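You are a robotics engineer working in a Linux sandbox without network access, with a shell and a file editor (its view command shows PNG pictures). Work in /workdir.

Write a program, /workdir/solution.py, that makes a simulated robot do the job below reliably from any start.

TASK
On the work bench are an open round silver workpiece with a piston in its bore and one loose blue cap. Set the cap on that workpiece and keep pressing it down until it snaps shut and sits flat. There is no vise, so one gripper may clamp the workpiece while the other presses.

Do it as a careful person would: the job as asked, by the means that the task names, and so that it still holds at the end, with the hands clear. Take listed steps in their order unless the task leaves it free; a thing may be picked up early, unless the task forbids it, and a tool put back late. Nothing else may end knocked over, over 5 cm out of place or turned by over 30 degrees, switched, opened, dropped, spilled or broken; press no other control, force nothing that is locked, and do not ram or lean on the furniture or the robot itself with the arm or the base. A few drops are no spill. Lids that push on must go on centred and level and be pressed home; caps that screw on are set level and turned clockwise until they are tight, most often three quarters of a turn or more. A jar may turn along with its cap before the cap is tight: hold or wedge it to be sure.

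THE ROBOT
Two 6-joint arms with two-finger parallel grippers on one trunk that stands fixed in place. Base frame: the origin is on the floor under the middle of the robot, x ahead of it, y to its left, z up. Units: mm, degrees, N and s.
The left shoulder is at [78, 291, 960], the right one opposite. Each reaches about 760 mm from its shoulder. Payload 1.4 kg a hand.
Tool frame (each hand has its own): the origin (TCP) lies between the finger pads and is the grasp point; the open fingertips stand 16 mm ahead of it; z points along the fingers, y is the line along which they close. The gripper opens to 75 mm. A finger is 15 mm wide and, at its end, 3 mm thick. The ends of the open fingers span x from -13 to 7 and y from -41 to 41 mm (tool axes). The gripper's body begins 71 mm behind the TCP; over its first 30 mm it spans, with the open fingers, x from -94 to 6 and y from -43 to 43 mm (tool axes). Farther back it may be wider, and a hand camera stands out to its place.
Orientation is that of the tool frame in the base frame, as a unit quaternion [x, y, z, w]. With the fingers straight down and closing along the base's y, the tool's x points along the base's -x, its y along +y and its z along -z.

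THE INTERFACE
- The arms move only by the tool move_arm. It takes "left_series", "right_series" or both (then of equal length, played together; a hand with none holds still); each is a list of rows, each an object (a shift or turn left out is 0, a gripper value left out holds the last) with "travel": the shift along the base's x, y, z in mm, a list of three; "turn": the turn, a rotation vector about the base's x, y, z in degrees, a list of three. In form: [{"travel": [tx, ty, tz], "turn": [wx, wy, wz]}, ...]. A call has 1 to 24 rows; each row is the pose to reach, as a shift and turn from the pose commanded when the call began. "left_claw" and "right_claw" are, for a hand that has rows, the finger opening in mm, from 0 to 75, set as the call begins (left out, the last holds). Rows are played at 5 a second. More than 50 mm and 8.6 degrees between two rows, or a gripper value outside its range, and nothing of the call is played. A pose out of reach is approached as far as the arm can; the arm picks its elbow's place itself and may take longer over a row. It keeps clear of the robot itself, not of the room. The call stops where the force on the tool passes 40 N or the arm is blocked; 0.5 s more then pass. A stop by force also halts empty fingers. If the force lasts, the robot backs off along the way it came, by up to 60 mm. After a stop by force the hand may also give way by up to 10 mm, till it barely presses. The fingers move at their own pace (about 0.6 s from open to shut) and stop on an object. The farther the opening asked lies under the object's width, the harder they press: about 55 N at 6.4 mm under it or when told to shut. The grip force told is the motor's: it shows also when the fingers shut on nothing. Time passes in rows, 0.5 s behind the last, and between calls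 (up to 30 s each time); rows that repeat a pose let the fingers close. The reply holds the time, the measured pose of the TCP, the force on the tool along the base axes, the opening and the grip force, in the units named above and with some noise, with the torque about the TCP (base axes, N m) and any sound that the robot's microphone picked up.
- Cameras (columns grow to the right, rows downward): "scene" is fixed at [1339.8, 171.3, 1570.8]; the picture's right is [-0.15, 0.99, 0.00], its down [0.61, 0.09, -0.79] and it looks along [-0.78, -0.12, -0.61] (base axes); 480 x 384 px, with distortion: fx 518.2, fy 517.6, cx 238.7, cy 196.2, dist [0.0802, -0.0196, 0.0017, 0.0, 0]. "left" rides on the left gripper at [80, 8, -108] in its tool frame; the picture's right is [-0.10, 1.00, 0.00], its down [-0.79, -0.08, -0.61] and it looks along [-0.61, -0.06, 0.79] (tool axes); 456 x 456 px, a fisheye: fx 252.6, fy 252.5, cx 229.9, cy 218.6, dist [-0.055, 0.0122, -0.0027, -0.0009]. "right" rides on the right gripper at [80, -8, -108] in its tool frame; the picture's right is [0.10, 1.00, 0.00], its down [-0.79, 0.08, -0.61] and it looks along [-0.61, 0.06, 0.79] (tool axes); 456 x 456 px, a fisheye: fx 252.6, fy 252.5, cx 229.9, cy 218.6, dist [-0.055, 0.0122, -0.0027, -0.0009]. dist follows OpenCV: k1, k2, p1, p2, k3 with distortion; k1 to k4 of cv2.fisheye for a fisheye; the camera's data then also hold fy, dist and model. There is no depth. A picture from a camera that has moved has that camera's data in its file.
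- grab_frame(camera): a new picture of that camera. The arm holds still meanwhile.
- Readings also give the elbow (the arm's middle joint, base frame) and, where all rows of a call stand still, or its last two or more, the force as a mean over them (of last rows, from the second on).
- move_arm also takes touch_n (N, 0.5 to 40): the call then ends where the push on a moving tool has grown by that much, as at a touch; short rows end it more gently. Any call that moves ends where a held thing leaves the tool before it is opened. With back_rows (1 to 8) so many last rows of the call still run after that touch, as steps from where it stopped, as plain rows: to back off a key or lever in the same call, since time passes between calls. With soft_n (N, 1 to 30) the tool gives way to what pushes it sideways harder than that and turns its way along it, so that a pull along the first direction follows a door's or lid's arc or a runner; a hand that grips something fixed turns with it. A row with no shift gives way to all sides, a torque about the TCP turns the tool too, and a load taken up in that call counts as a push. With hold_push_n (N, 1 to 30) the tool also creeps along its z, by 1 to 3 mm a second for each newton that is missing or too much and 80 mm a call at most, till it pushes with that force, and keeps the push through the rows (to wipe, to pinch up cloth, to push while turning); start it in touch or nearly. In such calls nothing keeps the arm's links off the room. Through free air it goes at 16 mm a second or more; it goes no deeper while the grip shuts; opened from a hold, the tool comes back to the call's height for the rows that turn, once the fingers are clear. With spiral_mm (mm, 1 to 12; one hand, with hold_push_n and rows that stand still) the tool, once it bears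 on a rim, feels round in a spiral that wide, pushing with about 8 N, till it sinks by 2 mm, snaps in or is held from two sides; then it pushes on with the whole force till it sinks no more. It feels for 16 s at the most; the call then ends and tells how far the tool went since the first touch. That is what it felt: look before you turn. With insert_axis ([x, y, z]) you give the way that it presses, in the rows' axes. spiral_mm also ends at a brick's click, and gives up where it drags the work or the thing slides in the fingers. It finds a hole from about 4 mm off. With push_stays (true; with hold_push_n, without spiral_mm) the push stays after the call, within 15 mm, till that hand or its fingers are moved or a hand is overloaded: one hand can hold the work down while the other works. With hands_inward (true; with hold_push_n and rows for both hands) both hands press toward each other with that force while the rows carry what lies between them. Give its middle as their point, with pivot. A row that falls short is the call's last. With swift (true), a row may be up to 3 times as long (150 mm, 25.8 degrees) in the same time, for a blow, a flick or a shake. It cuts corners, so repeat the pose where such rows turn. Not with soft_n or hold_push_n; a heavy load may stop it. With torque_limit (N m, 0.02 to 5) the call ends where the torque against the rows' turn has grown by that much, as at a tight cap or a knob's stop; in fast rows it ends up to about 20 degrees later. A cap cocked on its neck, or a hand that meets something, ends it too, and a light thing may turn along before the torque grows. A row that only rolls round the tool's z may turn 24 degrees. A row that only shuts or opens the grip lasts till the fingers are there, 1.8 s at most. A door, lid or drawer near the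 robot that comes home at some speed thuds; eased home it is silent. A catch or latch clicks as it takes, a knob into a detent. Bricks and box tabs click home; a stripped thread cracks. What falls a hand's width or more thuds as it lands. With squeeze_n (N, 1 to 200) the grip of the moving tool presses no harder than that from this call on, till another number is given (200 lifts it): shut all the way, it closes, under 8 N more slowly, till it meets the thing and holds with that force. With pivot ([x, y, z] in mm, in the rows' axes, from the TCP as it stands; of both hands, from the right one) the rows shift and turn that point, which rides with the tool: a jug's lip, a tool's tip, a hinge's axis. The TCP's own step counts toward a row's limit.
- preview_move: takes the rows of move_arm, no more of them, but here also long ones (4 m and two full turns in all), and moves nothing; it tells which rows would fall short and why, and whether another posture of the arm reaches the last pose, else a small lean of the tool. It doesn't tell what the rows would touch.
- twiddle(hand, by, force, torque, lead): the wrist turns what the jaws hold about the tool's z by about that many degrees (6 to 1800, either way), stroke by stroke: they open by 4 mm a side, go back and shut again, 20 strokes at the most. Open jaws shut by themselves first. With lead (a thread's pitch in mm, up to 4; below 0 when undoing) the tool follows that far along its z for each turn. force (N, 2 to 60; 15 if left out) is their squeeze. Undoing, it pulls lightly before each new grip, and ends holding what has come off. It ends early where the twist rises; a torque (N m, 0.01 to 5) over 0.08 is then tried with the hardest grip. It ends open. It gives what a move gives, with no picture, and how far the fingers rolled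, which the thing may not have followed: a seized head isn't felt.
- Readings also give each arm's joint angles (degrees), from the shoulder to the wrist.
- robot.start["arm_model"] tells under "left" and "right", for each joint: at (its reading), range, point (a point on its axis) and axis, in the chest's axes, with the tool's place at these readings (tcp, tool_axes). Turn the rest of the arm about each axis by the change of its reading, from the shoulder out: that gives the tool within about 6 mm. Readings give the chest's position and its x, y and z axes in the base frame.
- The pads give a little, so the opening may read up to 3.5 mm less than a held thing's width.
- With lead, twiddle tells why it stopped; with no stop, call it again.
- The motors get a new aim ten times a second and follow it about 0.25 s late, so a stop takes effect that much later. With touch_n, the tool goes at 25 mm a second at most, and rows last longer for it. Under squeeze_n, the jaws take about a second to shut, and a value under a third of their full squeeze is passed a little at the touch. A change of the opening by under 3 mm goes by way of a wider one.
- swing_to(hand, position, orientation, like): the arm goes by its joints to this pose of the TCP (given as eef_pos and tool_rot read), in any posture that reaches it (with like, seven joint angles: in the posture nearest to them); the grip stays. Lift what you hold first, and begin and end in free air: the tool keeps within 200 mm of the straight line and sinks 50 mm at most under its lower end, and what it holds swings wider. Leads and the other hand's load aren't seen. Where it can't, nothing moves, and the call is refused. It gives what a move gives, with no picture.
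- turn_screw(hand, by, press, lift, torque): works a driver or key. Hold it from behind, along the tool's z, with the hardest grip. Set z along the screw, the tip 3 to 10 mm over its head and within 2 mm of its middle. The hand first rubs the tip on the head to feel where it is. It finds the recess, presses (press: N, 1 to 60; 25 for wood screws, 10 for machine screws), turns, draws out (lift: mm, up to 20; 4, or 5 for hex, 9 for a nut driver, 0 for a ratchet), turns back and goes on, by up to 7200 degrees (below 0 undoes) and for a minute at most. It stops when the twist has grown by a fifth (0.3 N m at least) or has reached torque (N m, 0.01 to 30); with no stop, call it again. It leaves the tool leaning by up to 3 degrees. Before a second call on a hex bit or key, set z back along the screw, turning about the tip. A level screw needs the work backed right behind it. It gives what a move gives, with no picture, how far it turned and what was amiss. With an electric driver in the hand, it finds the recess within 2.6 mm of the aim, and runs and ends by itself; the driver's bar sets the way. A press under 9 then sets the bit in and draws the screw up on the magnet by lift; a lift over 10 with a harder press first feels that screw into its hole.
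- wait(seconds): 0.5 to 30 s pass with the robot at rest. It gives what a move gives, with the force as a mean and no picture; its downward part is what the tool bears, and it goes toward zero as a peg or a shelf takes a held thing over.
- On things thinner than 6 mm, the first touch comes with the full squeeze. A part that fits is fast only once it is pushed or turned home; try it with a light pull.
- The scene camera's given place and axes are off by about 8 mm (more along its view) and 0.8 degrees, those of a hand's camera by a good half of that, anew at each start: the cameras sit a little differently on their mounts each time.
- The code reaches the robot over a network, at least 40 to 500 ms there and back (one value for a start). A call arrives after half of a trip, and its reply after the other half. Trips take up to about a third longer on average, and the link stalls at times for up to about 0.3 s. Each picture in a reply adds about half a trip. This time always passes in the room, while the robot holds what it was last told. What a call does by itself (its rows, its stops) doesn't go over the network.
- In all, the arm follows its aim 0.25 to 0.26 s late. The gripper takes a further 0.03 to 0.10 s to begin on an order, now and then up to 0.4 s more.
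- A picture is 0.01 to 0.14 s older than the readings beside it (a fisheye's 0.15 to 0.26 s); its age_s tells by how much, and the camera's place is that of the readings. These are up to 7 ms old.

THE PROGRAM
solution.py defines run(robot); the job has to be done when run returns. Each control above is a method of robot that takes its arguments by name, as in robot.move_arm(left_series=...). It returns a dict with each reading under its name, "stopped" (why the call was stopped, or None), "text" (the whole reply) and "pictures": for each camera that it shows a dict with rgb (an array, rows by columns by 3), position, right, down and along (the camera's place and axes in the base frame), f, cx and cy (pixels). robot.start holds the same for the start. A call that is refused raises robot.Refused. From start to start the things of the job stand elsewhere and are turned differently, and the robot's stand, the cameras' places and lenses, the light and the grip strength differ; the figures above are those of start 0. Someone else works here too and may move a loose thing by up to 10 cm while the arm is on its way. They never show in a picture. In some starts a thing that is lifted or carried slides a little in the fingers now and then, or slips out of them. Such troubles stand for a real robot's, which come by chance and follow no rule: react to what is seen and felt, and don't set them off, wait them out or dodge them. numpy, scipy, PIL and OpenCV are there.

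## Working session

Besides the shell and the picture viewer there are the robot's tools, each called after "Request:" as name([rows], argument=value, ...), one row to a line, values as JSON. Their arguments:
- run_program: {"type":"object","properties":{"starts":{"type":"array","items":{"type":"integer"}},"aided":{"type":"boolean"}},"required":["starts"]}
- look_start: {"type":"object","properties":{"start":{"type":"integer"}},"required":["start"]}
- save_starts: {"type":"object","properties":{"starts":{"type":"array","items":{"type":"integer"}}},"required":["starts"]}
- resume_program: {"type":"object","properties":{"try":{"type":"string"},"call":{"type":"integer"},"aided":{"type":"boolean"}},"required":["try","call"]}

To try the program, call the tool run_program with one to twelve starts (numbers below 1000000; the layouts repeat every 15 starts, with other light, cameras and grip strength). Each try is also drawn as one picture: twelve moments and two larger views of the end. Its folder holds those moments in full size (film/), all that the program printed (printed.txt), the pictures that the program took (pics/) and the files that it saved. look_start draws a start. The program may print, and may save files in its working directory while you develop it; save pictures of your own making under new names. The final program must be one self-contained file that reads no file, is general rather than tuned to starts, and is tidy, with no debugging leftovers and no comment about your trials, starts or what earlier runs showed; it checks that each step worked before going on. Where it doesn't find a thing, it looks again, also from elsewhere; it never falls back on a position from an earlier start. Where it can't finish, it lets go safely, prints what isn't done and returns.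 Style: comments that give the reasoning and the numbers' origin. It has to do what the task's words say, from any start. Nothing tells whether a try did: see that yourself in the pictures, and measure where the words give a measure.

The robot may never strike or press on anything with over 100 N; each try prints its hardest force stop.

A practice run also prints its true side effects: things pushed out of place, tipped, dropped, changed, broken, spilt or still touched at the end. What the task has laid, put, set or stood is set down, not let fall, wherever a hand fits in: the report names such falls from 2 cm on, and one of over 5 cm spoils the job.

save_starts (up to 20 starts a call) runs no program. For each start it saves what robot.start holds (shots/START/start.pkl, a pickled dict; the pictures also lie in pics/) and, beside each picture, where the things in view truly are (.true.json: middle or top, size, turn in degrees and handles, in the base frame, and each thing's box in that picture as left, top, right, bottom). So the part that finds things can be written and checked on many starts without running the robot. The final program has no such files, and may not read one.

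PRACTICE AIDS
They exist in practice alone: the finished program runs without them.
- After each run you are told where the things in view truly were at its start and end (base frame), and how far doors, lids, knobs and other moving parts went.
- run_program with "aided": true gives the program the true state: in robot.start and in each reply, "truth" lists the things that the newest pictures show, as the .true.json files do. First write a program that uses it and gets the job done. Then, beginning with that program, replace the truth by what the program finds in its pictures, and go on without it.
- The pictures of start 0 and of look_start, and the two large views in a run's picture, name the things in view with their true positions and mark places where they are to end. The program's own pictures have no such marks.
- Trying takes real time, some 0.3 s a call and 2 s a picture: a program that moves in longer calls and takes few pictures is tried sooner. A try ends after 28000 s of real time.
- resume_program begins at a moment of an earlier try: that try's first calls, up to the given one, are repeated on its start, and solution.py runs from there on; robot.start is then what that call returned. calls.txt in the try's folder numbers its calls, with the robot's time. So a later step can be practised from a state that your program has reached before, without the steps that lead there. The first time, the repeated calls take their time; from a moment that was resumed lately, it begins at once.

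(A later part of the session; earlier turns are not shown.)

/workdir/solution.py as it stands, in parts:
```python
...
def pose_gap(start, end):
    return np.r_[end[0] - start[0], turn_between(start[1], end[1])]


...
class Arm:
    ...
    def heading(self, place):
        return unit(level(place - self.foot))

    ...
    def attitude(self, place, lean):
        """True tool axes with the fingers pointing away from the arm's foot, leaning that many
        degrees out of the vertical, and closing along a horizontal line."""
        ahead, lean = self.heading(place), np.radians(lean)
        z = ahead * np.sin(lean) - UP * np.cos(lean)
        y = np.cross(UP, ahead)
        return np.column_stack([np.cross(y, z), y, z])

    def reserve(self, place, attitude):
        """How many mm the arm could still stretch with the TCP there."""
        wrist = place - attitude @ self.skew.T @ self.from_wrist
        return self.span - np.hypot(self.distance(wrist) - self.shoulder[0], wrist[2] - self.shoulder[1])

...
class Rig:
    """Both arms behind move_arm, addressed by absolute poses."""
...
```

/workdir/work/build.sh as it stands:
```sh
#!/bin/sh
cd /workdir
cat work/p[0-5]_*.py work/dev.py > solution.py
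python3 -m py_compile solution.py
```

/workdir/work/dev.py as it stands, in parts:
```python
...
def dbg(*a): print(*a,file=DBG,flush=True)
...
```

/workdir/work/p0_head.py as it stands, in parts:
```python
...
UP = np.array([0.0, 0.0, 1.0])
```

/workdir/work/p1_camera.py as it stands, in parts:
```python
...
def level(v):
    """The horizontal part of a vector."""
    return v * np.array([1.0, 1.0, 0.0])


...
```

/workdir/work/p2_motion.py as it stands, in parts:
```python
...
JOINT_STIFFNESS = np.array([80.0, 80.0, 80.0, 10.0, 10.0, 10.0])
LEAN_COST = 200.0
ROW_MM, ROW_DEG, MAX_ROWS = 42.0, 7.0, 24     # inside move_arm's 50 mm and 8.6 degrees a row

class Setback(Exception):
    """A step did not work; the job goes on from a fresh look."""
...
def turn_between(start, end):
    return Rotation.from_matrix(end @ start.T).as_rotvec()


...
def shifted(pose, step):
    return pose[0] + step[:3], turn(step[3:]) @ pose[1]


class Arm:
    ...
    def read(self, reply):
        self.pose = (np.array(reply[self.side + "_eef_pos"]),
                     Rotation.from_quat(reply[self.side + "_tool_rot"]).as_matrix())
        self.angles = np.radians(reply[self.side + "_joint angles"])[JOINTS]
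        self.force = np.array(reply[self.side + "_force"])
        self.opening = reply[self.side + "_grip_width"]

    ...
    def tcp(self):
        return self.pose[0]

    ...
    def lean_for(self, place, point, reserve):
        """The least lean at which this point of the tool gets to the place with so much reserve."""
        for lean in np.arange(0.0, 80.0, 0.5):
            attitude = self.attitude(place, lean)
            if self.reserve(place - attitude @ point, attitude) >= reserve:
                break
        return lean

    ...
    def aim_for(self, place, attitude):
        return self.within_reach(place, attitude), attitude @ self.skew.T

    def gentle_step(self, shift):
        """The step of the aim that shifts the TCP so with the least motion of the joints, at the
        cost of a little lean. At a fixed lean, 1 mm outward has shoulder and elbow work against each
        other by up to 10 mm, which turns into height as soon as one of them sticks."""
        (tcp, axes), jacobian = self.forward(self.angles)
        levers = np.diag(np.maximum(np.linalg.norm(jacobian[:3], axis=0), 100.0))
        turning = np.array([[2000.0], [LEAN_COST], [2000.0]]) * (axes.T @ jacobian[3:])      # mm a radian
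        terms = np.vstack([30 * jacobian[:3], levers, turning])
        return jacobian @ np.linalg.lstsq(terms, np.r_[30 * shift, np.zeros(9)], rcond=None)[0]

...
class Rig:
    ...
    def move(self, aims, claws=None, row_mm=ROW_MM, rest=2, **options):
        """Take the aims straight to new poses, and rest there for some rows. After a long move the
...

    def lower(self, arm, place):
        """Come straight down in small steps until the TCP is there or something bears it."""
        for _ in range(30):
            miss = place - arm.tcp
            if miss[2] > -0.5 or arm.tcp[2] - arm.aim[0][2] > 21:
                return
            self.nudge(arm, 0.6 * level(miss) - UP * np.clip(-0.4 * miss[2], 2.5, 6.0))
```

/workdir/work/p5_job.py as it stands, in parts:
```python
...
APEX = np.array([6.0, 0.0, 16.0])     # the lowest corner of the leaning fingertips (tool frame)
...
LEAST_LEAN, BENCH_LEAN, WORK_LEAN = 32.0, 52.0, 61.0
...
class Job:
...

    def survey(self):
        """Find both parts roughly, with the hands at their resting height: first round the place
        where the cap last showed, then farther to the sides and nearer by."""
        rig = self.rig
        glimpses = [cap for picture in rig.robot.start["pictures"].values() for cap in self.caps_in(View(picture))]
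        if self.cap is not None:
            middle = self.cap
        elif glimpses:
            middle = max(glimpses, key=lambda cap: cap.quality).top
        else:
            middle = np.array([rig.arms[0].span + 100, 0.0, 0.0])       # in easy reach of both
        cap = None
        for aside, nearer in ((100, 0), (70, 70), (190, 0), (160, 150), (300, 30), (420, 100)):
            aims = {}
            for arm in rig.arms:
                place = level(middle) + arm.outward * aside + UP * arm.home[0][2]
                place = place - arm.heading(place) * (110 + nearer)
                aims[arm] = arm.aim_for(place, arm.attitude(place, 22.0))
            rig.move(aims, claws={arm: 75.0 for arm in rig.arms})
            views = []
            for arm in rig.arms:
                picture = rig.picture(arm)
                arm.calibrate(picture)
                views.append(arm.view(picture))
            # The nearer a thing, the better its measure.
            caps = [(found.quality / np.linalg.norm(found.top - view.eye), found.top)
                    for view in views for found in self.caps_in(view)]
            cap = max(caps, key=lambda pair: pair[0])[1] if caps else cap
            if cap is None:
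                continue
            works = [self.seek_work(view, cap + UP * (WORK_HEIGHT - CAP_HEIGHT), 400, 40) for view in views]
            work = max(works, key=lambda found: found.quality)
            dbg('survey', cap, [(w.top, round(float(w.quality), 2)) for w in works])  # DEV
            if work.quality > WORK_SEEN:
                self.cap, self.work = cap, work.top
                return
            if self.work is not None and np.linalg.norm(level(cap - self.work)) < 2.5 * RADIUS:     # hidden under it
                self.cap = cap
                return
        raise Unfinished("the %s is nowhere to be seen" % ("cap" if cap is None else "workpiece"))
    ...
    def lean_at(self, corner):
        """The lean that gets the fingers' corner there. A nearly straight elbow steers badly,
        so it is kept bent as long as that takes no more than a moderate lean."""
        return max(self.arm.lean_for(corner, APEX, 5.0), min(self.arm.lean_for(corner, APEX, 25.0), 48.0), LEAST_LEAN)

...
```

```bash
cd /workdir/work; cat p3_parts.py p4_work.py dev.py; cat x6.py; cat show.sh
```

```text
# ---------------------------------------------------------------- the two parts

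# Both parts are 40 mm across. A part's place is the middle of its top; depths count down from there.
RADIUS = 20.0
DISC, CAP_HEIGHT, SPIGOT_RADIUS = 10.0, 13.0, 12.0      # the cap: a disc on a short spigot
WORK_HEIGHT, GROOVE = 25.0, 9.3                         # the workpiece, and the groove round its side
EDGE = 0.2                       # the edges are broken, so outlines lie this far inside the corners


class Sighting:
    """A part as fitted to one picture, and how well the picture bears it out (0 to 1)."""

    def __init__(self, top, axis, quality):
        self.top, self.axis, self.quality = top, axis, quality


def facing(top, axis, eye):
    """Axes of a round part (as rows): toward the eye, sideways, and along its axis."""
    side = unit(np.cross(axis, eye - top))
    return np.stack([np.cross(side, axis), side, np.broadcast_to(axis, side.shape)], -2)


def arc(radius, depth, first, last, count):
    """Points and tangents of an arc, in a part's axes; angles in degrees from the near side."""
    angles = np.radians(first + (last - first) * (np.arange(count) + 0.5) / count)
    cos, sin, sense = np.cos(angles), np.sin(angles), np.sign(last - first)
    return np.stack([np.c_[radius * cos, radius * sin, np.full(count, -depth)],
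                     sense * np.c_[-sin, cos, np.zeros(count)]], 1)


def flanks(radius, upper, lower, distance, count):
    """The same for the two straight sides of a cylinder seen from that distance."""
    near = radius ** 2 / distance
    wide = np.sqrt(radius ** 2 - near ** 2)
    return np.array([[[near, side * wide, -depth], [0.0, 0.0, side]]
                     for side in (1, -1) for depth in np.linspace(upper, lower, count)])


def cylinder_outline(radius, upper, lower, eye, count):
    """Its outline against the background, anticlockwise as seen from `eye` (in the part's axes)."""
    end = np.degrees(np.arccos(radius / eye[0]))
    top = (end, 360 - end) if eye[2] > -upper else (end, -end)
    bottom = (-end, end) if eye[2] > -lower else (360 - end, end)
    return np.concatenate([arc(radius - EDGE, upper + EDGE, *top, count),
                           arc(radius - EDGE, lower - EDGE, *bottom, count),
                           flanks(radius, upper + 1.0, lower - 1.0, eye[0], count // 5)])


def cap_outline(eye):
    """The cap's outline: that of the disc and, where it shows below the disc, the spigot's."""
    def crosses(points, radius, upper, lower):      # whether the line of sight meets that cylinder
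        along = points[:, None] + np.linspace(-40, 40, 161)[:, None] * unit(points - eye)[:, None]
        return ((np.hypot(along[..., 0], along[..., 1]) < radius)
                & (along[..., 2] < -upper) & (along[..., 2] > -lower)).any(1)

    disc = cylinder_outline(RADIUS, 0.0, DISC, eye, 40)
    spigot = cylinder_outline(SPIGOT_RADIUS, DISC - 1.0, CAP_HEIGHT, eye, 20)
    return np.concatenate([disc[~crosses(disc[:, 0], SPIGOT_RADIUS + 1.0, DISC - 1.0, CAP_HEIGHT)],
                           spigot[~crosses(spigot[:, 0], RADIUS, 0.0, DISC + 0.5)]])


def red_and_blue(view):
    """The two channels, balanced so that grey things, light or dark, have as much of each."""
    red, blue = view.rgb[..., 0], view.rgb[..., 2]
    return red * np.median((blue / (red + 1))[view.grey > 60]), blue


def blueness(view):
    """About 0.6 on the cap's side, 0.2 or more on its top, which mirrors the room, and under 0.1
    on grey metal."""
    red, blue = red_and_blue(view)
    return (blue - red) / (blue + red + 20)


def fit_cap(view, top, axis=UP, firmness=1.0):
    """Fit the cap's outline to the blue edges near a guess. Its known size gives the distance.
    `firmness` is how hard the axis is held to the guess."""
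    drab = gaussian_filter(np.subtract(*red_and_blue(view)), 0.5)
    scale = view.focal[0] / np.linalg.norm(top - view.eye)        # pixels a mm
    guess = axis
    for reach in (5 * scale + 1, 3 * scale + 1, 2.5, 1.5):
        axes = facing(top, axis, view.eye)
        eye = axes @ (view.eye - top)
        if not 2 * RADIUS < eye[0] < 3000:
            return Sighting(top, axis, 0.0)
        points, tangents = np.moveaxis(cap_outline(eye) @ axes, 1, 0)
        pixels, normals = view.outline(top + points, tangents)
        edges, height = snap_to_edges(drab, pixels, -normals, reach)
        weight = np.clip(height / (0.6 * max(np.median(height), 5.0)), 0, 1) ** 2

        def misfit(p):
            tip = turn(p[3:] @ axes[:2])
            miss = ((view.project(top + p[:3] + points @ tip.T) - edges) * normals).sum(1)
            return np.r_[weight * miss, 8 * firmness * (tip @ axis - guess)]

        fit = least_squares(misfit, np.zeros(5), loss="soft_l1", f_scale=0.3, x_scale=[1, 1, 1, 0.03, 0.03])
        top, axis = top + fit.x[:3], turn(fit.x[3:] @ axes[:2]) @ axis
    agrees = (np.abs(fit.fun[:-3]) < 0.8) & (weight > 0.4)
    inside = (sample(blueness(view), (pixels + 2 * pixels.mean(0)) / 3) > 0.12).mean()
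    return Sighting(top, axis, agrees.mean() * inside)


def find_caps(view):
    """Every blue patch that has the cap's outline."""
    count, labels, stats, middles = cv2.connectedComponentsWithStats((blueness(view) > 0.28).astype(np.uint8))
    found = []
    for i in range(1, count):
        if not 40 < stats[i, cv2.CC_STAT_AREA] < 12000:
            continue
        ray = view.rays(middles[i])[0]
        across = view.rays(np.argwhere(labels == i)[:, ::-1]) @ unit(np.cross(ray, UP))
        distance = 2 * RADIUS / (np.ptp(across) + 1 / view.focal[0])
        found.append(fit_cap(view, view.eye + ray * distance + UP * DISC / 2, firmness=(distance / 150) ** 3))
    return [cap for cap in found if cap.quality > 0.7]


# The workpiece's edges, in its own axes: the rim, the bore, the groove round its side, its foot,
# its sides and the piston's pin. Each run of six points is judged as one stretch.
WORK_EDGES = np.concatenate([
    arc(19.9, 0.3, 0, 360, 48), arc(13.1, 0.0, -55, 55, 12), arc(12.4, 0.7, 55, 305, 24),
    arc(RADIUS, GROOVE, -75, 75, 18), arc(19.8, WORK_HEIGHT - 0.4, -75, 75, 18),
    flanks(RADIUS, 1.5, WORK_HEIGHT - 2.0, 150.0, 18), flanks(3.0, 1.5, 4.0, 150.0, 3)])


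def edge_field(view):
    """Silver on aluminium gives faint edges, now light, now dark. So only their direction is
    kept, as a complex number of twice its angle, scaled by the contrast round about. Coloured
    things are left out."""
    shade = np.log(view.grey + 20)
    slope = cv2.Sobel(shade, cv2.CV_32F, 1, 0) + 1j * cv2.Sobel(shade, cv2.CV_32F, 0, 1)
    power, lit = np.abs(slope) ** 2, view.grey > 60
    field = slope ** 2 / (gaussian_filter(power, 1.5) + 3 * np.percentile(power[lit], 40))
    hue = np.diff(np.log(view.rgb + 20), axis=2)
    coloured = np.linalg.norm(hue - np.median(hue[lit], 0), axis=2) > 0.35
    field[cv2.dilate(coloured.astype(np.uint8), np.ones((5, 5))) > 0] = 0
    return field


def work_match(view, field, tops, axis, ceiling=0.5):
    """How well the field runs along the workpiece's edges, for each of these places. Plain
    stripes count for nothing, and no stretch counts for more than `ceiling`."""
    edges = WORK_EDGES @ facing(tops, axis, view.eye)[..., None, :, :]
    pixels, normals = view.outline(tops[..., None, :] + edges[..., 0, :], edges[..., 1, :])
    seen = sample(field, pixels)
    agreement = ((seen - seen.mean(-1, keepdims=True)) * (normals[..., 0] - 1j * normals[..., 1]) ** 2).real
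    return np.tanh(agreement.reshape(*tops.shape[:-1], -1, 6).mean(-1) / ceiling).mean(-1)


def fit_work(view, field, guess, height, leeway):
    """Refine a guess of the workpiece's place. Its bore looks much like the whole of it farther
    off, so its top is held within `leeway` mm of the height expected."""
    axes = facing(guess, UP, view.eye)
    ray = unit(guess - view.eye)
    # Steps that move the outline by about a pixel: across the view, along it, and tipping.
    pixel = np.linalg.norm(guess - view.eye) / view.focal[0]
    steps = pixel * np.array([axes[1], np.cross(ray, axes[1]), ray * pixel * view.focal[0] / RADIUS])
    tips = pixel / RADIUS * axes[:2]

    def place(p):
        return guess + p[:3] @ steps, turn(p[3:] @ tips) @ UP

    def cost(p, field):
        top, axis = place(p)
        return (0.05 * (p[3:] ** 2).sum() + 0.05 * ((top[2] - height) / leeway) ** 4
                - work_match(view, field, top, axis))

    p = np.zeros(5)
    for blur in (1.5, 0.7):
        fit = minimize(cost, p, args=(gaussian_filter(field, blur),), method="Nelder-Mead",
                       options={"initial_simplex": p + blur * np.eye(6, 5), "xatol": 0.03, "fatol": 1e-4})
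        p = fit.x
    # What the held cap hides does not count against it.
    top, axis = place(p)
    shown = sample((field != 0).astype(float), view.project(top + WORK_EDGES[:, 0] @ facing(top, axis, view.eye)))
    return Sighting(top, axis, -fit.fun / max(shown.mean(), 0.7))


def bench_share(view, known, spots, radii):
    """For each spot, how much of these rings round it has the shade that the bench has round
    `known`. The floor is about half as bright; the median passes over the bench's slots."""
    def rings(middles, radii):
        return view.project(middles[..., None, :] + np.concatenate([arc(r, 0.0, 0, 360, 16)[:, 0] for r in radii]))

    shade = np.log(cv2.medianBlur(view.rgb.astype(np.uint8), 9) + 20.0)
    usual = np.median([sample(shade[..., i], rings(known, (40, 50))) for i in range(3)], axis=1)
    alike = np.pad((np.abs(shade - usual).max(2) < 0.3)[1:-1, 1:-1], 1)       # nothing outside the picture
    return sample(alike.astype(float), rings(spots, radii)).mean(-1)


def find_work(view, around, within, heights, allowed=None):
    """The best match at most `within` mm from a place, within `heights` mm of its height, and
    among the places that the function `allowed` lets pass."""
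    field = edge_field(view)
    soft = gaussian_filter(field, 1.2)
    # Try every second pixel, at distances 7 % apart; beyond 450 mm too little of it shows.
    rays = view.rays(np.argwhere(view.grey[::2, ::2] > 30)[:, ::-1] * 2)
    distances = np.linalg.norm(around - view.eye) * 1.07 ** np.arange(-15, 16)
    tops = (view.eye + rays[:, None] * distances[(distances > 80) & (distances < 450), None]).reshape(-1, 3)
    tops = tops[(np.linalg.norm((tops - around)[:, :2], axis=1) < within)
                & (np.abs(tops[:, 2] - around[2]) < heights + 0.035 * abs(view.eye[2] - around[2]))]
    if allowed and len(tops):
        tops = tops[allowed(tops)]
    if not len(tops):
        return Sighting(around, UP, 0.0)
    scores = np.concatenate([work_match(view, soft, part, UP) for part in np.array_split(tops, len(tops) // 2000 + 1)])
    found = []
    for _ in range(3):
        best = tops[scores.argmax()]
        found.append(fit_work(view, field, best, around[2], heights))
        scores[np.linalg.norm(unit(tops - view.eye) - unit(best - view.eye), axis=1) * view.focal[0] < 6] = -1
    find_work.all = found  # DEV
    return max(found, key=lambda work: work.quality)


def gap_under(view, cap):
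    """How high the cap's disc stands over the rim of a workpiece right under it, judged by the
    thin line of the groove; and how many times that line stands out from the plain side."""
    gaps = np.arange(-3.0, 7.0, 0.1)
    ring = arc(RADIUS, DISC + GROOVE, -60, 60, 40)[:, 0] @ facing(cap.top, cap.axis, view.eye)
    shade = np.log(view.grey + 20)
    above, on, below = (sample(shade, view.project(cap.top + ring - (gaps[:, None, None] + step) * cap.axis))
                        for step in (-1.0, 0.0, 1.0))
    # The groove is dark in places and glints in others; glints must not outweigh the rest.
    line = np.sqrt(np.abs(on - (above + below) / 2)).mean(1)
    line = gaussian_filter(line, 3.0)
    return gaps[line.argmax()], line.max() / np.median(line)

import pickle
np.set_printoptions(precision=1,suppress=True,linewidth=170)
LOG=[]; DBG=open('dbg.txt','w')
def dbg(*a): print(*a,file=DBG,flush=True)
def dbg_move(rig,aims,reply):
    extra=[l[:200] for l in reply['text'].split('\n') if not l.startswith(('left_','right_','chest','t:','left joints','right joints','stops so far'))]
    for a,aim in aims.items():
        g=pose_gap(aim[-1],a.pose)
        dbg('  t %.1f'%reply['t'],a.side[0],'at',a.pose[0],'err',g[:3],np.degrees(g[3:]),'F',a.force,'w',a.opening,'q3 %.0f'%np.degrees(a.angles[2]))
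    if extra or reply['stopped']: dbg('!!',reply['stopped'] or '',extra)
def truth(T,name):
    L=[np.array(t['centre'],float) for t in T if t['name']==name and t['centre'][1]>-380 and t['centre'][0]<880]
    return L[0] if L else None
def dbg_pic(rig,name,reply):
    import traceback
    LOG.append(dict(tag='/'.join(f.name for f in traceback.extract_stack()[-4:-2]),name=name,pic=reply['pictures'][name],truth=[t for t in reply.get('truth',[]) if t['name'] in('cap','capped workpiece')],
        arms={a.side:dict(camera=a.camera,mount=a.mount,skew=a.skew,opening=a.opening) for a in rig.arms}))
    DBG.write('[pic %d] '%(len(LOG)-1))
def dbg_true(arm,place):
    T=LOG[-1]['truth']; c,w=truth(T,'cap'),truth(T,'capped workpiece'); h=arm.heading(place); B=np.array([h,np.cross(UP,h),UP])
    if c is None or w is None: return B,'-'
    return B,'TRUE %s tilt %s W %s'%(B@(c-w-UP*19),[t['tilt'] for t in T if t['name']=='cap'][0],w[:2])
def dbg_offset(job,arm):
    B,t=dbg_true(arm,job.work); dbg('offset',B@(arm.tcp+arm.hand@job.held[0]-job.work-UP*13),t)
def dbg_state(job,arm,tag,look=True):
    t=''
    if look and LOG[-1]['truth']:
        if not tag.startswith('pressed'): keep=arm.pose; job.rig.picture(arm); arm.pose=keep
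        t=dbg_true(arm,job.work)[1]
    dbg(tag,job.off_work(),'Fz',arm.force[2],t)
def dbg_save(): pickle.dump(LOG,open('log.pkl','wb'))

def revive(robot, start, side):
    class R:
        def __getattr__(s, k): return getattr(robot, k)
    r = R(); r.start = pickle.load(open('/workdir/shots/%d/start.pkl' % start, 'rb'))
    rig = Rig(r); arm = [a for a in rig.arms if a.side == side][0]
    arm.read(robot.wait(seconds=0.5)); return rig, arm



def go2(self, arm, place, attitude, within, gain):
    place, axes = arm.aim_for(place, attitude)
    if np.linalg.norm(place - arm.tcp) > 12: self.move({arm: (place, axes)}, row_mm=5.0)
    h = arm.heading(arm.tcp); out = []
    for n in range(12):
        miss = place - arm.tcp
        out.append('%+.1f/%+.1f' % (-miss @ h, -miss[2]))
        if np.linalg.norm(miss[:2]) < within[0] and abs(miss[2]) < within[1]: break
        self.move({arm: shifted(arm.aim, arm.gentle_step(np.clip(gain * miss, -6, 6)))}, row_mm=3.0)
    print('  ', n, ' '.join(out), 'lean %+.1f' % -np.degrees(turn_between(axes, arm.pose[1]) @ axes[:, 1]), 'q3 %.0f' % np.degrees(arm.angles[2]))

def run(robot):
    rig, arm = revive(robot, 41, 'right')
    arm.aim = shifted(arm.pose, -np.r_[ERR[:3], np.radians(ERR[3:])])
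    P = np.array([711.5, -78, 850.]); h = arm.heading(P)
    for lean, gain in ((49, 0.8), (52, 0.8), (52, 1.1)):
        print('lean', lean, 'gain', gain, 'reserve', arm.reserve(P, arm.attitude(P, lean)))
        att = arm.attitude(P, lean)
        for k in range(2):
            rig.move({arm: arm.aim_for(P + UP * 40 - h * 30 * k, att)}, claws={arm: 66})
            go2(rig, arm, P + UP * 20, att, (3, 4), gain)
            go2(rig, arm, P + UP * 8 + h * 2, att, (1, 3.5), gain)
            go2(rig, arm, P + h * 2, att, (1.5, 1.6), gain)
            p = arm.tcp; rig.move({arm: arm.aim}, claws={arm: 38}, rest=6); print('   creep', arm.tcp - p, 'e', arm.tcp - arm.aim[0])
#!/bin/sh
# show.sh RUNPREFIX [pattern]
for d in /workdir/runs/$1*; do echo "== $(basename $d)"; grep -v '^  t' $d/dbg.txt | grep -E "${2:-.}" | cut -c1-170 | head -${3:-60}; tail -4 $d/printed.txt | cut -c1-200; done
```

```bash
cd /workdir/work; python3 - <<'E'
import re
s=open('p2_motion.py').read()
s=s.replace("""LEAN_COST = 200.0
""","")
s=s.replace("""        turning = np.array([[2000.0], [LEAN_COST], [2000.0]]) * (axes.T @ jacobian[3:])      # mm a radian
""","""        # In mm a radian: leaning (about the tool's y) counts like a joint's motion, other turns far more.
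        turning = np.array([[2000.0], [200.0], [2000.0]]) * (axes.T @ jacobian[3:])
""")
old=s[s.index("        place, axes = arm.aim_for(place, attitude)\n        way ="):s.index("    def lower(")]
new='''        place, axes = arm.aim_for(place, attitude)
        if np.linalg.norm(place - arm.tcp) > 12 or np.degrees(np.linalg.norm(turn_between(arm.aim[1], axes))) > 2.2:
            self.move({arm: (place, axes)}, row_mm=row_mm, **options)
        stuck = False
        for _ in range(16):
            miss, height = place - arm.tcp, arm.tcp[2]
            off_side, off_height = np.linalg.norm(miss[:2]) > within[0], abs(miss[2]) > within[1]
            if not off_side and not off_height:
                return
            lift = 0.65 * miss[2] + 1.5 * np.sign(miss[2]) * (stuck and off_height)
            step = np.clip((0.75 if off_side else 0.3) * level(miss) + UP * lift, -6.0, 6.0)
            self.move({arm: shifted(arm.aim, arm.gentle_step(step))}, row_mm=3.0)
            stuck = abs(arm.tcp[2] - height) < 0.7
            if np.linalg.norm(arm.aim[0] - arm.tcp) > 32:
                raise Setback("the %s hand is held up" % arm.side)
        dbg('go gave up', place - arm.tcp)  # DEV

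'''
s=s.replace(old,new)
open('p2_motion.py','w').write(s)

s=open('p5_job.py').read()
old=s[s.index("    def survey(self):"):s.index("            aims = {}\n")]
new='''    def survey(self):
        """Find both parts roughly, with the hands at their resting height: first round the place
        where the cap last showed, or straight ahead, then farther to the sides and nearer by."""
        rig = self.rig
        cap, middle = None, np.array([rig.arms[0].span + 150, 0.0, 0.0]) if self.cap is None else self.cap
        for aside, nearer in ((100, 0), (70, 70), (190, 0), (160, 150), (300, 30), (420, 100)):
'''
s=s.replace(old,new)
s=s.replace("""            if cap is None:
                continue
""","""            if cap is None:
                continue
            middle = cap
""")
s=s.replace("min(self.arm.lean_for(corner, APEX, 25.0), 48.0), LEAST_LEAN)","min(self.arm.lean_for(corner, APEX, 25.0), BENCH_LEAN), LEAST_LEAN)")
open('p5_job.py','w').write(s)
E
sh build.sh; grep -n "def survey" -A 36 p5_job.py
```

```text
61:    def survey(self):
62-        """Find both parts roughly, with the hands at their resting height: first round the place
63-        where the cap last showed, or straight ahead, then farther to the sides and nearer by."""
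64-        rig = self.rig
65-        cap, middle = None, np.array([rig.arms[0].span + 150, 0.0, 0.0]) if self.cap is None else self.cap
66-        for aside, nearer in ((100, 0), (70, 70), (190, 0), (160, 150), (300, 30), (420, 100)):
67-            aims = {}
68-            for arm in rig.arms:
69-                place = level(middle) + arm.outward * aside + UP * arm.home[0][2]
70-                place = place - arm.heading(place) * (110 + nearer)
71-                aims[arm] = arm.aim_for(place, arm.attitude(place, 22.0))
72-            rig.move(aims, claws={arm: 75.0 for arm in rig.arms})
73-            views = []
74-            for arm in rig.arms:
75-                picture = rig.picture(arm)
76-                arm.calibrate(picture)
77-                views.append(arm.view(picture))
78-            # The nearer a thing, the better its measure.
79-            caps = [(found.quality / np.linalg.norm(found.top - view.eye), found.top)
80-                    for view in views for found in self.caps_in(view)]
81-            cap = max(caps, key=lambda pair: pair[0])[1] if caps else cap
82-            if cap is None:
83-                continue
84-            middle = cap
85-            works = [self.seek_work(view, cap + UP * (WORK_HEIGHT - CAP_HEIGHT), 400, 40) for view in views]
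86-            work = max(works, key=lambda found: found.quality)
87-            dbg('survey', cap, [(w.top, round(float(w.quality), 2)) for w in works])  # DEV
88-            if work.quality > WORK_SEEN:
89-                self.cap, self.work = cap, work.top
90-                return
91-            if self.work is not None and np.linalg.norm(level(cap - self.work)) < 2.5 * RADIUS:     # hidden under it
92-                self.cap = cap
93-                return
94-        raise Unfinished("the %s is nowhere to be seen" % ("cap" if cap is None else "workpiece"))
95-
96-    def sight_work(self, view, within, heights):
97-        """Measure the workpiece near its last place, else as far off as someone may have moved it."""
```

Request:
run_program(starts=[40,41,46,50,51,52,53,54], aided=true)

```text
start 40: the program ran to its end; ended at 198 s after 118 calls; force stops 0; side effects: none; picture: runs/036_start40/film.png
truly, at the start (base frame, mm): capped workpiece middle [723.0, 0.0, 797.0], turned -90.0 degrees; cap middle [710.0, -130.0, 791.0], turned -90.0 degrees
truly, at the end (base frame, mm): capped workpiece middle [717.0, -3.0, 797.0], turned -89.0 degrees; cap middle [717.0, -3.0, 813.0], turned -78.0 degrees
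truly, parts that move: kitchen scale tare button slides from 0 (shut) to 2 (open) mm: -0 at the start, -0 to -0 on the way, -0 at the end
Done: the cap has snapped shut and sits flat.

start 41: the program ran to its end; ended at 206 s after 128 calls; force stops 0; side effects: none; picture: runs/036_start41/film.png
truly, at the start (base frame, mm): capped workpiece middle [700.0, 92.0, 797.0], turned -90.0 degrees; fitted piston middle [700.0, 92.0, 800.0], turned -170.0 degrees
truly, at the end (base frame, mm): capped workpiece middle [699.0, 93.0, 797.0], turned -90.0 degrees; cap middle [699.0, 93.0, 813.0], turned -73.0 degrees
Done: the cap has snapped shut and sits flat.

start 46: the program ran to its end; ended at 230 s after 147 calls; force stops 0; side effects: none; picture: runs/036_start46/film.png
truly, at the start (base frame, mm): capped workpiece middle [700.0, 78.0, 797.0], turned -90.0 degrees
truly, at the end (base frame, mm): capped workpiece middle [699.0, 78.0, 797.0], turned -88.0 degrees; cap middle [699.0, 78.0, 813.0], turned -71.0 degrees
truly, parts that move: kitchen scale tare button slides from 0 (shut) to 2 (open) mm: -0 at the start, -0 to -0 on the way, -0 at the end
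Done: the cap has snapped shut and sits flat.

start 50: the program ran to its end; ended at 129 s after 59 calls; force stops 0; side effects: none; picture: runs/036_start50/film.png
truly, at the start (base frame, mm): capped workpiece middle [672.0, 0.0, 797.0], turned -90.0 degrees; fitted piston middle [672.0, 0.0, 800.0], turned -170.0 degrees; cap middle [660.0, -130.0, 791.0], turned -90.0 degrees
truly, at the end (base frame, mm): capped workpiece middle [670.0, 0.0, 797.0], turned -90.0 degrees; cap middle [670.0, 0.0, 813.0], turned -80.0 degrees; fitted piston middle [670.0, 0.0, 800.0], turned -170.0 degrees
truly, parts that move: kitchen scale tare button slides from 0 (shut) to 2 (open) mm: -0 at the start, -0 to -0 on the way, -0 at the end
Done: the cap has snapped shut and sits flat.

start 51: the program ran to its end; ended at 140 s after 84 calls; force stops 0; side effects: none; picture: runs/036_start51/film.png
truly, at the start (base frame, mm): capped workpiece middle [566.0, 50.0, 797.0], turned -90.0 degrees; fitted piston middle [566.0, 50.0, 800.0], turned -170.0 degrees; cap middle [610.0, -80.0, 791.0], turned -90.0 degrees
truly, at the end (base frame, mm): capped workpiece middle [572.0, 54.0, 797.0], turned -89.0 degrees; cap middle [572.0, 54.0, 813.0], turned -77.0 degrees; fitted piston middle [572.0, 55.0, 800.0], turned -166.0 degrees
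truly, parts that move: kitchen scale tare button slides from 0 (shut) to 2 (open) mm: -0 at the start, -0 to -0 on the way, -0 at the end
Done: the cap has snapped shut and sits flat.

start 52: the program ran to its end; ended at 79 s after 36 calls; force stops 10, the hardest at 40 N; side effects: none; picture: runs/036_start52/film.png
truly, at the start (base frame, mm): capped workpiece middle [621.0, 50.0, 797.0], turned -90.0 degrees; fitted piston middle [621.0, 50.0, 800.0], turned -170.0 degrees; cap middle [660.0, -80.0, 791.0], turned -90.0 degrees
truly, at the end (base frame, mm): capped workpiece middle [621.0, 50.0, 797.0], turned -90.0 degrees; fitted piston middle [621.0, 50.0, 800.0], turned -170.0 degrees; cap middle [660.0, -80.0, 791.0], turned -90.0 degrees
truly, parts that move: kitchen scale tare button slides from 0 (shut) to 2 (open) mm: -0 at the start, -0 to -0 on the way, -0 at the end
Not done: stopped in row 10 (right hand): the force on the tool passed its limit at 40 N (the readings are from after the stop); the commanded pose is now the measured one.

start 53: the program ran to its end; ended at 95 s after 58 calls; force stops 0; side effects: none; picture: runs/036_start53/film.png
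truly, at the start (base frame, mm): capped workpiece middle [603.0, 50.0, 797.0], turned -90.0 degrees; fitted piston middle [603.0, 50.0, 800.0], turned -170.0 degrees; cap middle [660.0, -80.0, 791.0], turned -90.0 degrees
truly, at the end (base frame, mm): capped workpiece middle [601.0, 50.0, 797.0], turned -90.0 degrees; cap middle [601.0, 50.0, 813.0], turned -78.0 degrees; fitted piston middle [601.0, 50.0, 800.0], turned -169.0 degrees
truly, parts that move: kitchen scale tare button slides from 0 (shut) to 2 (open) mm: -0 at the start, -0 to -0 on the way, -0 at the end
Done: the cap has snapped shut and sits flat.

start 54: the program ran to its end; ended at 127 s after 68 calls; force stops 0; side effects: none; picture: runs/036_start54/film.png
truly, at the start (base frame, mm): capped workpiece middle [617.0, 0.0, 797.0], turned -90.0 degrees; cap middle [660.0, -130.0, 791.0], turned -90.0 degrees; fitted piston middle [617.0, 0.0, 800.0], turned -170.0 degrees
truly, at the end (base frame, mm): capped workpiece middle [615.0, 0.0, 797.0], turned -90.0 degrees; cap middle [615.0, 0.0, 813.0], turned -76.0 degrees; fitted piston middle [615.0, 0.0, 800.0], turned -169.0 degrees
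truly, parts that move: kitchen scale tare button slides from 0 (shut) to 2 (open) mm: -0 at the start, -0 to -0 on the way, -0 at the end
Done: the cap has snapped shut and sits flat.
```

```bash
cd /workdir; head -50 runs/036_start52/dbg.txt | cut -c1-220
```

```text
  t 3.6 r at [ 562.7 -136.2 1025.2] err [34.9  9.5 14. ] [ 2.8 -9.1 -0.5] F [-12.5  -3.1  -8.3] w 74.8 q3 28
  t 3.6 l at [553.5 135.9 965. ] err [ 0.  -1.3 -2.1] [0.3 0.4 0.2] F [ 5.1 -2.4  2.4] w 75.1 q3 23
[pic 0] mount right [ 0.4 -2.  -2.2] 1.00
[pic 1] mount left [2.9 4.6 3.2] 0.92
survey [730.5 -49.4 880.3] [(array([696.5,  98. , 874.4]), 0.64), (array([667.3, -17.9, 912.3]), 0.47)]
  t 12.2 l at [319.3  95.  963.6] err [-0.3  0.5 -3.5] [ 0.8  0.2 -0.1] F [ 0.6 -0.1 -1.2] w 75.1 q3 83
  t 14.6 r at [ 560.5 -115.2  993.8] err [-13.2  -7.2  -6.5] [-1.4  3.3 -0.2] F [-7.8 -2.9 -6.3] w 66.2 q3 28
[pic 2] cap [703.2 -52.4 815.4] [5.3 1.6] 1.00 skew [0. 0. 0.] TRUE [ -10.3 -135.3  -25. ] tilt 0 W [621.  50.]
work [655.6  80.1 824.6] 0.70 
lean least 49.5 wanted 56.0 to place 56.0
  t 16.4 r at [ 562.3 -113.7  979.3] err [-134.5  -58.9  106.9] [-8.9 23.1 -0.7] F [-5.2 -2.8 -4.6] w 66.2 q3 29
!! stopped in row 2 (right hand): the force on the tool passed its limit at 40 N (the readings are from after the stop); the commanded pose is now the measured one ['stopped in row 2 (right hand): the force on the tool p
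!! setback stopped in row 2 (right hand): the force on the tool passed its limit at 40 N (the readings are from after the stop); the commanded pose is now the measured one
  t 17.6 r at [ 559.7 -115.5  978.3] err [-1.6 -1.4  1.5] [ 0.1  0.1 -0.1] F [7.3 3.9 3.2] w 66.2 q3 30
  t 19.3 r at [ 559.7 -115.5  978.3] err [-1.6 -1.4  1.5] [ 0.1  0.1 -0.1] F [8.1 1.7 3. ] w 66.2 q3 30
  t 23.1 r at [ 546.6 -120.8 1054.8] err [21.6  7.5 16.5] [ 2.4 -6.8 -0. ] F [-7.5 -2.2 -7.3] w 66.2 q3 28
  t 26.0 r at [ 565.7 -109.1  894. ] err [-37.3 -18.2 -41.4] [-4.3 11.4 -0.2] F [8.1 3.2 0.6] w 66.2 q3 29
!! stopped in row 11 (right hand): the force on the tool passed its limit at 40 N (the readings are from after the stop); the commanded pose is now the measured one ['stopped in row 11 (right hand): the force on the tool
!! setback stopped in row 11 (right hand): the force on the tool passed its limit at 40 N (the readings are from after the stop); the commanded pose is now the measured one
  t 27.2 r at [ 569.9 -107.4  911.4] err [ 5.2  2.1 19.7] [ 1.1 -2.8 -0. ] F [-10.5  -3.9  -3.1] w 66.2 q3 30
  t 28.9 r at [ 569.9 -107.3  911.4] err [ 5.2  2.2 19.7] [ 1.1 -2.9 -0. ] F [-9.8 -3.2 -1.9] w 66.2 q3 30
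  t 31.3 r at [ 568.7 -108.   965.2] err [22.5  8.2 -6.2] [ 1.6 -4.5  0.1] F [ 1.7  1.6 -0.3] w 66.2 q3 29
!! stopped in row 9 (right hand): the force on the tool passed its limit at 40 N (the readings are from after the stop); the commanded pose is now the measured one ['stopped in row 9 (right hand): the force on the tool p
!! setback stopped in row 9 (right hand): the force on the tool passed its limit at 40 N (the readings are from after the stop); the commanded pose is now the measured one
  t 32.6 r at [ 563.8 -109.9  959.2] err [-3.9 -1.5 -3.5] [-0.4  1.1 -0.1] F [-5.9 -2.3 -3.3] w 66.2 q3 29
  t 34.3 r at [ 563.8 -109.9  959.4] err [-3.9 -1.5 -3.3] [-0.4  1.1 -0.1] F [-5.4 -2.2 -3.6] w 66.2 q3 29
  t 37.9 r at [ 560.9 -111.9 1006.4] err [ 29.  10. -13.] [ 1.7 -4.5 -0. ] F [7.6 3.6 1.6] w 66.2 q3 28
!! stopped in row 14 (right hand): the force on the tool passed its limit at 40 N (the readings are from after the stop); the commanded pose is now the measured one ['stopped in row 14 (right hand): the force on the tool
!! setback stopped in row 14 (right hand): the force on the tool passed its limit at 40 N (the readings are from after the stop); the commanded pose is now the measured one
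  t 38.9 r at [ 564.5 -110.   999.7] err [ 4.6  2.3 -4.1] [ 0.  -0.4  0.1] F [ 0.7  0.9 -1.1] w 66.2 q3 28
!! stopped in row 3 (right hand): the force on the tool passed its limit at 40 N (the readings are from after the stop); the commanded pose is now the measured one ['stopped in row 3 (right hand): the force on the tool p
!! setback stopped in row 3 (right hand): the force on the tool passed its limit at 40 N (the readings are from after the stop); the commanded pose is now the measured one
  t 40.2 r at [ 561.7 -111.  1013.1] err [-1.8 -0.6 16. ] [ 0.7 -1.7 -0. ] F [-8.8 -5.  -3.7] w 66.2 q3 29
  t 41.8 r at [ 561.8 -111.  1013.3] err [-1.7 -0.6 16.2] [ 0.7 -1.7 -0. ] F [-9.2 -2.8 -3.8] w 66.2 q3 29
  t 44.6 r at [ 556.1 -114.2 1070.1] err [35.4 12.3 -3.2] [ 2.1 -6.1 -0.2] F [-2.2 -1.  -7.2] w 66.2 q3 26
!! stopped in row 11 (right hand): the force on the tool passed its limit at 40 N (the readings are from after the stop); the commanded pose is now the measured one ['stopped in row 11 (right hand): the force on the tool
!! setback stopped in row 11 (right hand): the force on the tool passed its limit at 40 N (the readings are from after the stop); the commanded pose is now the measured one
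  t 45.9 r at [ 553.5 -115.  1069.7] err [-1.6 -0.4  2.5] [-0.  -0.1  0.1] F [6.8 2.4 2.4] w 66.2 q3 26
!! stopped in row 3 (right hand): the force on the tool passed its limit at 40 N (the readings are from after the stop); the commanded pose is now the measured one ['stopped in row 3 (right hand): the force on the tool p
!! setback stopped in row 3 (right hand): the force on the tool passed its limit at 40 N (the readings are from after the stop); the commanded pose is now the measured one
  t 47.1 r at [ 550.4 -116.5 1073.9] err [-2.1 -1.1  7.1] [ 0.4 -0.8 -0.1] F [-4.7 -1.4 -4.5] w 66.2 q3 28
  t 48.8 r at [ 550.4 -116.5 1074.1] err [-2.1 -1.1  7.3] [ 0.4 -0.8 -0.1] F [-4.2 -1.8 -5.2] w 66.2 q3 28
  t 53.0 r at [ 519.4 -127.2 1159.7] err [23.6  9.7 25.6] [ 3.  -8.2 -0.1] F [-3.  -2.  -6.2] w 66.2 q3 24
  t 56.5 r at [ 575.6 -105.3  914.5] err [-27.4 -14.4 -20.9] [-3.   7.7 -0.1] F [-25.9  -9.4  -8.4] w 66.2 q3 28
[pic 3] cap [724.9 -42.4 862.5] [-0.1  1.3] 0.99 skew [0. 0. 0.] TRUE [ -10.6 -135.3  -25. ] tilt 0 W [621.  50.]
work [706.9  52.9 874.5] 0.48 (array([662. , -29.1, 882.8]), '0.46')
lean least 57.5 wanted 58.0 to place 67.0
  t 62.4 r at [689.5 -57.3 909.8] err [-8.  -4.3 -9.3] [-0.8  2.  -0.2] F [-13.3  -4.6  -2.6] w 66.2 q3 30
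  t 63.7 r at [684.6 -59.9 884.5] err [-18.8 -10.  -40.6] [-2.7  6.9 -0.1] F [13.   4.9  0.2] w 66.2 q3 30
!! stopped in row 4 (right hand): the force on the tool passed its limit at 40 N (the readings are from after the stop); the commanded pose is now the measured one ['stopped in row 4 (right hand): the force on the tool p
```

View /workdir/runs/036_start52/film.png

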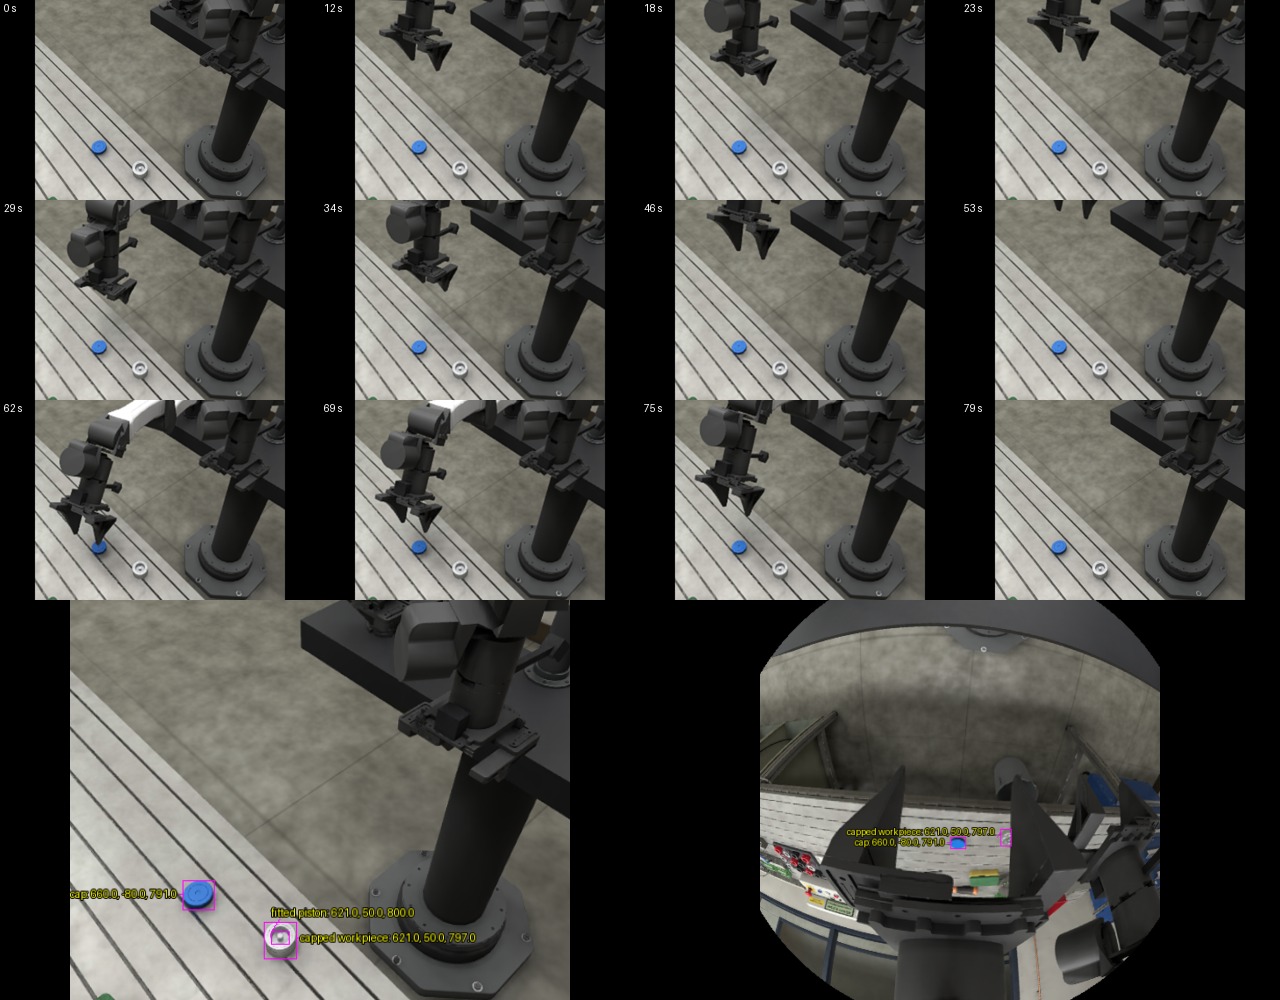

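```bash
cd /workdir; head -c 2500 runs/036_start52/calls.txt; echo; ls runs/036_start52; for s in 40 41 46 50 51 53 54; do head -2 runs/036_start$s/dbg.txt | cut -c1-200; done; tail -22 runs/036_start52/dbg.txt | cut -c1-160
```

```text
1 3.6 s move_arm
2 3.8 s grab_frame
3 4.2 s grab_frame
4 12.2 s move_arm
5 14.6 s move_arm
6 14.8 s grab_frame
7 16.4 s move_arm
8 17.6 s move_arm
9 19.3 s move_arm
10 23.1 s move_arm
11 26.0 s move_arm
12 27.2 s move_arm
13 28.9 s move_arm
14 31.3 s move_arm
15 32.6 s move_arm
16 34.3 s move_arm
17 37.9 s move_arm
18 38.9 s move_arm
19 40.2 s move_arm
20 41.8 s move_arm
21 44.6 s move_arm
22 45.9 s move_arm
23 47.1 s move_arm
24 48.8 s move_arm
25 53.0 s move_arm
26 56.5 s move_arm
27 56.6 s grab_frame
28 62.4 s move_arm
29 63.7 s move_arm
30 65.2 s move_arm
31 66.8 s move_arm
32 69.5 s move_arm
33 70.7 s move_arm
34 72.4 s move_arm
35 74.9 s move_arm
36 79.2 s move_arm

calls.txt
dbg.txt
film
film.png
log.pkl
pics
printed.txt
solution.py
  t 3.7 r at [ 553.8 -139.   973.9] err [-0.  -1.9  7.2] [ 0.1 -0.6 -0.3] F [-4.9 -1.7 -1.3] w 75.3 q3 25
  t 3.7 l at [552.8 136.5 971.9] err [-1.  -0.6  4.8] [-0.  -0.8  0.2] F [-8.9  2.5 -3.1] w 75.1 q3 28
  t 3.6 r at [ 519.  -147.6 1028.2] err [0.1 1.  4.4] [-0.1 -0.7 -0.2] F [-6.  -0.5 -3.3] w 74.9 q3 25
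  t 3.6 l at [551.8 136.4 960.7] err [-1.7 -0.8 -5.7] [0.7 0.9 0.2] F [ 4.8 -1.8  1.3] w 75.0 q3 26
  t 3.5 r at [ 553.1 -133.1  957.5] err [-0.7  4.  -8.9] [-0.5  1.  -0.3] F [4.6 1.7 0.8] w 74.7 q3 24
  t 3.5 l at [ 538.8  139.7 1000.7] err [ 2.3 -3.1  4.2] [-0.2 -0.5  0.2] F [-2.1  0.1  0.4] w 74.8 q3 17
  t 3.6 r at [ 539.7 -140.3  988.9] err [-1.6  0.9 -0.4] [-0.4  0.1 -0.2] F [-0.4 -0.1  0.6] w 75.2 q3 27
  t 3.6 l at [550.2 137.2 965.6] err [-3.2 -0.  -1.9] [0.3 0.6 0.1] F [-4.5  1.4 -2.1] w 74.9 q3 27
  t 3.4 r at [ 552.7 -137.4  959.7] err [-0.5 -0.1 -7.7] [-0.5  1.1 -0.2] F [8.1 3.2 1.8] w 75.0 q3 24
  t 3.4 l at [553.1 135.5 957.5] err [-0.6 -1.6 -9.3] [0.8 1.6 0.3] F [ 5.6 -1.5  0. ] w 74.8 q3 18
  t 3.4 r at [ 530.3 -143.4 1010.7] err [-1.   1.1  5. ] [-0.1 -0.7 -0.2] F [-4.5 -0.8 -1.8] w 74.9 q3 25
  t 3.4 l at [554.1 136.4 972.3] err [ 0.8 -0.9  5.3] [-0.1 -0.9  0.5] F [-9.   3.2 -3.2] w 75.0 q3 27
  t 4.3 r at [ 555.5 -136.2  971.6] err [1.9 1.  5.2] [ 0.2 -0.6 -0.2] F [-5.2 -1.6 -1.1] w 75.1 q3 23
  t 4.3 l at [528.2 146.5 997.7] err [-2.5  1.8 -9.4] [ 0.3  1.8 -0.3] F [ 9.4 -3.1  3.3] w 74.8 q3 26
!! setback stopped in row 3 (right hand): the force on the tool passed its limit at 40 N (the readings are from after the stop); the commanded pose is now the m
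  t 47.1 r at [ 550.4 -116.5 1073.9] err [-2.1 -1.1  7.1] [ 0.4 -0.8 -0.1] F [-4.7 -1.4 -4.5] w 66.2 q3 28
  t 48.8 r at [ 550.4 -116.5 1074.1] err [-2.1 -1.1  7.3] [ 0.4 -0.8 -0.1] F [-4.2 -1.8 -5.2] w 66.2 q3 28
  t 53.0 r at [ 519.4 -127.2 1159.7] err [23.6  9.7 25.6] [ 3.  -8.2 -0.1] F [-3.  -2.  -6.2] w 66.2 q3 24
  t 56.5 r at [ 575.6 -105.3  914.5] err [-27.4 -14.4 -20.9] [-3.   7.7 -0.1] F [-25.9  -9.4  -8.4] w 66.2 q3 28
[pic 3] cap [724.9 -42.4 862.5] [-0.1  1.3] 0.99 skew [0. 0. 0.] TRUE [ -10.6 -135.3  -25. ] tilt 0 W [621.  50.]
work [706.9  52.9 874.5] 0.48 (array([662. , -29.1, 882.8]), '0.46')
lean least 57.5 wanted 58.0 to place 67.0
  t 62.4 r at [689.5 -57.3 909.8] err [-8.  -4.3 -9.3] [-0.8  2.  -0.2] F [-13.3  -4.6  -2.6] w 66.2 q3 30
  t 63.7 r at [684.6 -59.9 884.5] err [-18.8 -10.  -40.6] [-2.7  6.9 -0.1] F [13.   4.9  0.2] w 66.2 q3 30
!! stopped in row 4 (right hand): the force on the tool passed its limit at 40 N (the readings are from after the stop); the commanded pose is now the measured 
!! setback stopped in row 4 (right hand): the force on the tool passed its limit at 40 N (the readings are from after the stop); the commanded pose is now the m
  t 65.2 r at [684.5 -60.4 888.6] err [2.  0.3 8.9] [ 0.6 -1.3 -0.1] F [-7.2 -3.6 -2.4] w 66.2 q3 32
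  t 66.8 r at [684.6 -60.3 888.9] err [2.1 0.4 9.2] [ 0.6 -1.5 -0.2] F [-7.9 -2.8 -2. ] w 66.2 q3 32
  t 69.5 r at [661.6 -69.7 921.1] err [-10.2  -4.5 -27.8] [-1.6  3.9 -0. ] F [-2.4 -0.1 -4.1] w 66.2 q3 30
!! stopped in row 9 (right hand): the force on the tool passed its limit at 40 N (the readings are from after the stop); the commanded pose is now the measured 
!! setback stopped in row 9 (right hand): the force on the tool passed its limit at 40 N (the readings are from after the stop); the commanded pose is now the m
  t 70.7 r at [663.5 -68.5 928.7] err [ 3.7  1.9 11.9] [ 0.9 -2.2  0. ] F [10.2  3.4  1.3] w 66.2 q3 33
  t 72.4 r at [663.5 -68.6 928.6] err [ 3.7  1.8 11.8] [ 0.9 -2.2  0. ] F [10.3  3.5  1.4] w 66.2 q3 33
  t 74.9 r at [643.6 -76.  973.5] err [ -1.2  -0.2 -15.1] [-0.4  1.2  0. ] F [ 2.7  1.1 -1.5] w 66.2 q3 30
!! stopped in row 10 (right hand): the force on the tool passed its limit at 40 N (the readings are from after the stop); the commanded pose is now the measured
  t 79.2 r at [ 266.   -86.5 1036.4] err [ 9.4  4.9 25.2] [ 1.2 -4.1  0.1] F [3.1 1.7 2.4] w 75.1 q3 81
```

Request:
save_starts(starts=[52])

```text
shots/52: start.pkl, pics/000_scene.true.json, pics/000_right.true.json, pics/000_left.true.json
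```

```bash
cd /workdir; cat > work/x7.py <<'E'


def run(robot):
    rig = Rig(robot); arm = rig.arms[0]
    def show(tag, r=None):
        r = r or robot.wait(seconds=0.5)
        arm.read(r); g = pose_gap(arm.aim, arm.pose)
        print(tag, 't %.1f' % r['t'], np.degrees(arm.angles), 'err', g[:3], np.degrees(g[3:]), 'F', arm.force, r['stopped'] or '')
    show('start')
    place = np.array([666., -100, arm.home[0][2]]); place = place - arm.heading(place) * 110
    print(place, arm.reserve(place, arm.attitude(place, 22.0)))
    goal = arm.aim_for(place, arm.attitude(place, 22.0)); print(goal[0])
    home = arm.aim; gap = pose_gap(home, goal)
    for share in (0.3, 0.6, 0.8, 0.9, 0.95, 1.0):
        rig.move({arm: shifted(home, gap * share)}, rest=2)
        print('share', share, 'reserve %.1f' % arm.reserve(arm.aim[0], arm.aim[1]))
        for k in range(3): show('   ')
    for k in range(6): show('   ')
    rig.move({arm: home})
    for k in range(3): show('   ')
    rig.move({arm: goal})
    for k in range(12): show('   ')
E
cat work/p[0-4]_*.py work/dev.py work/x7.py > solution.py
```

```text
(no output)
```

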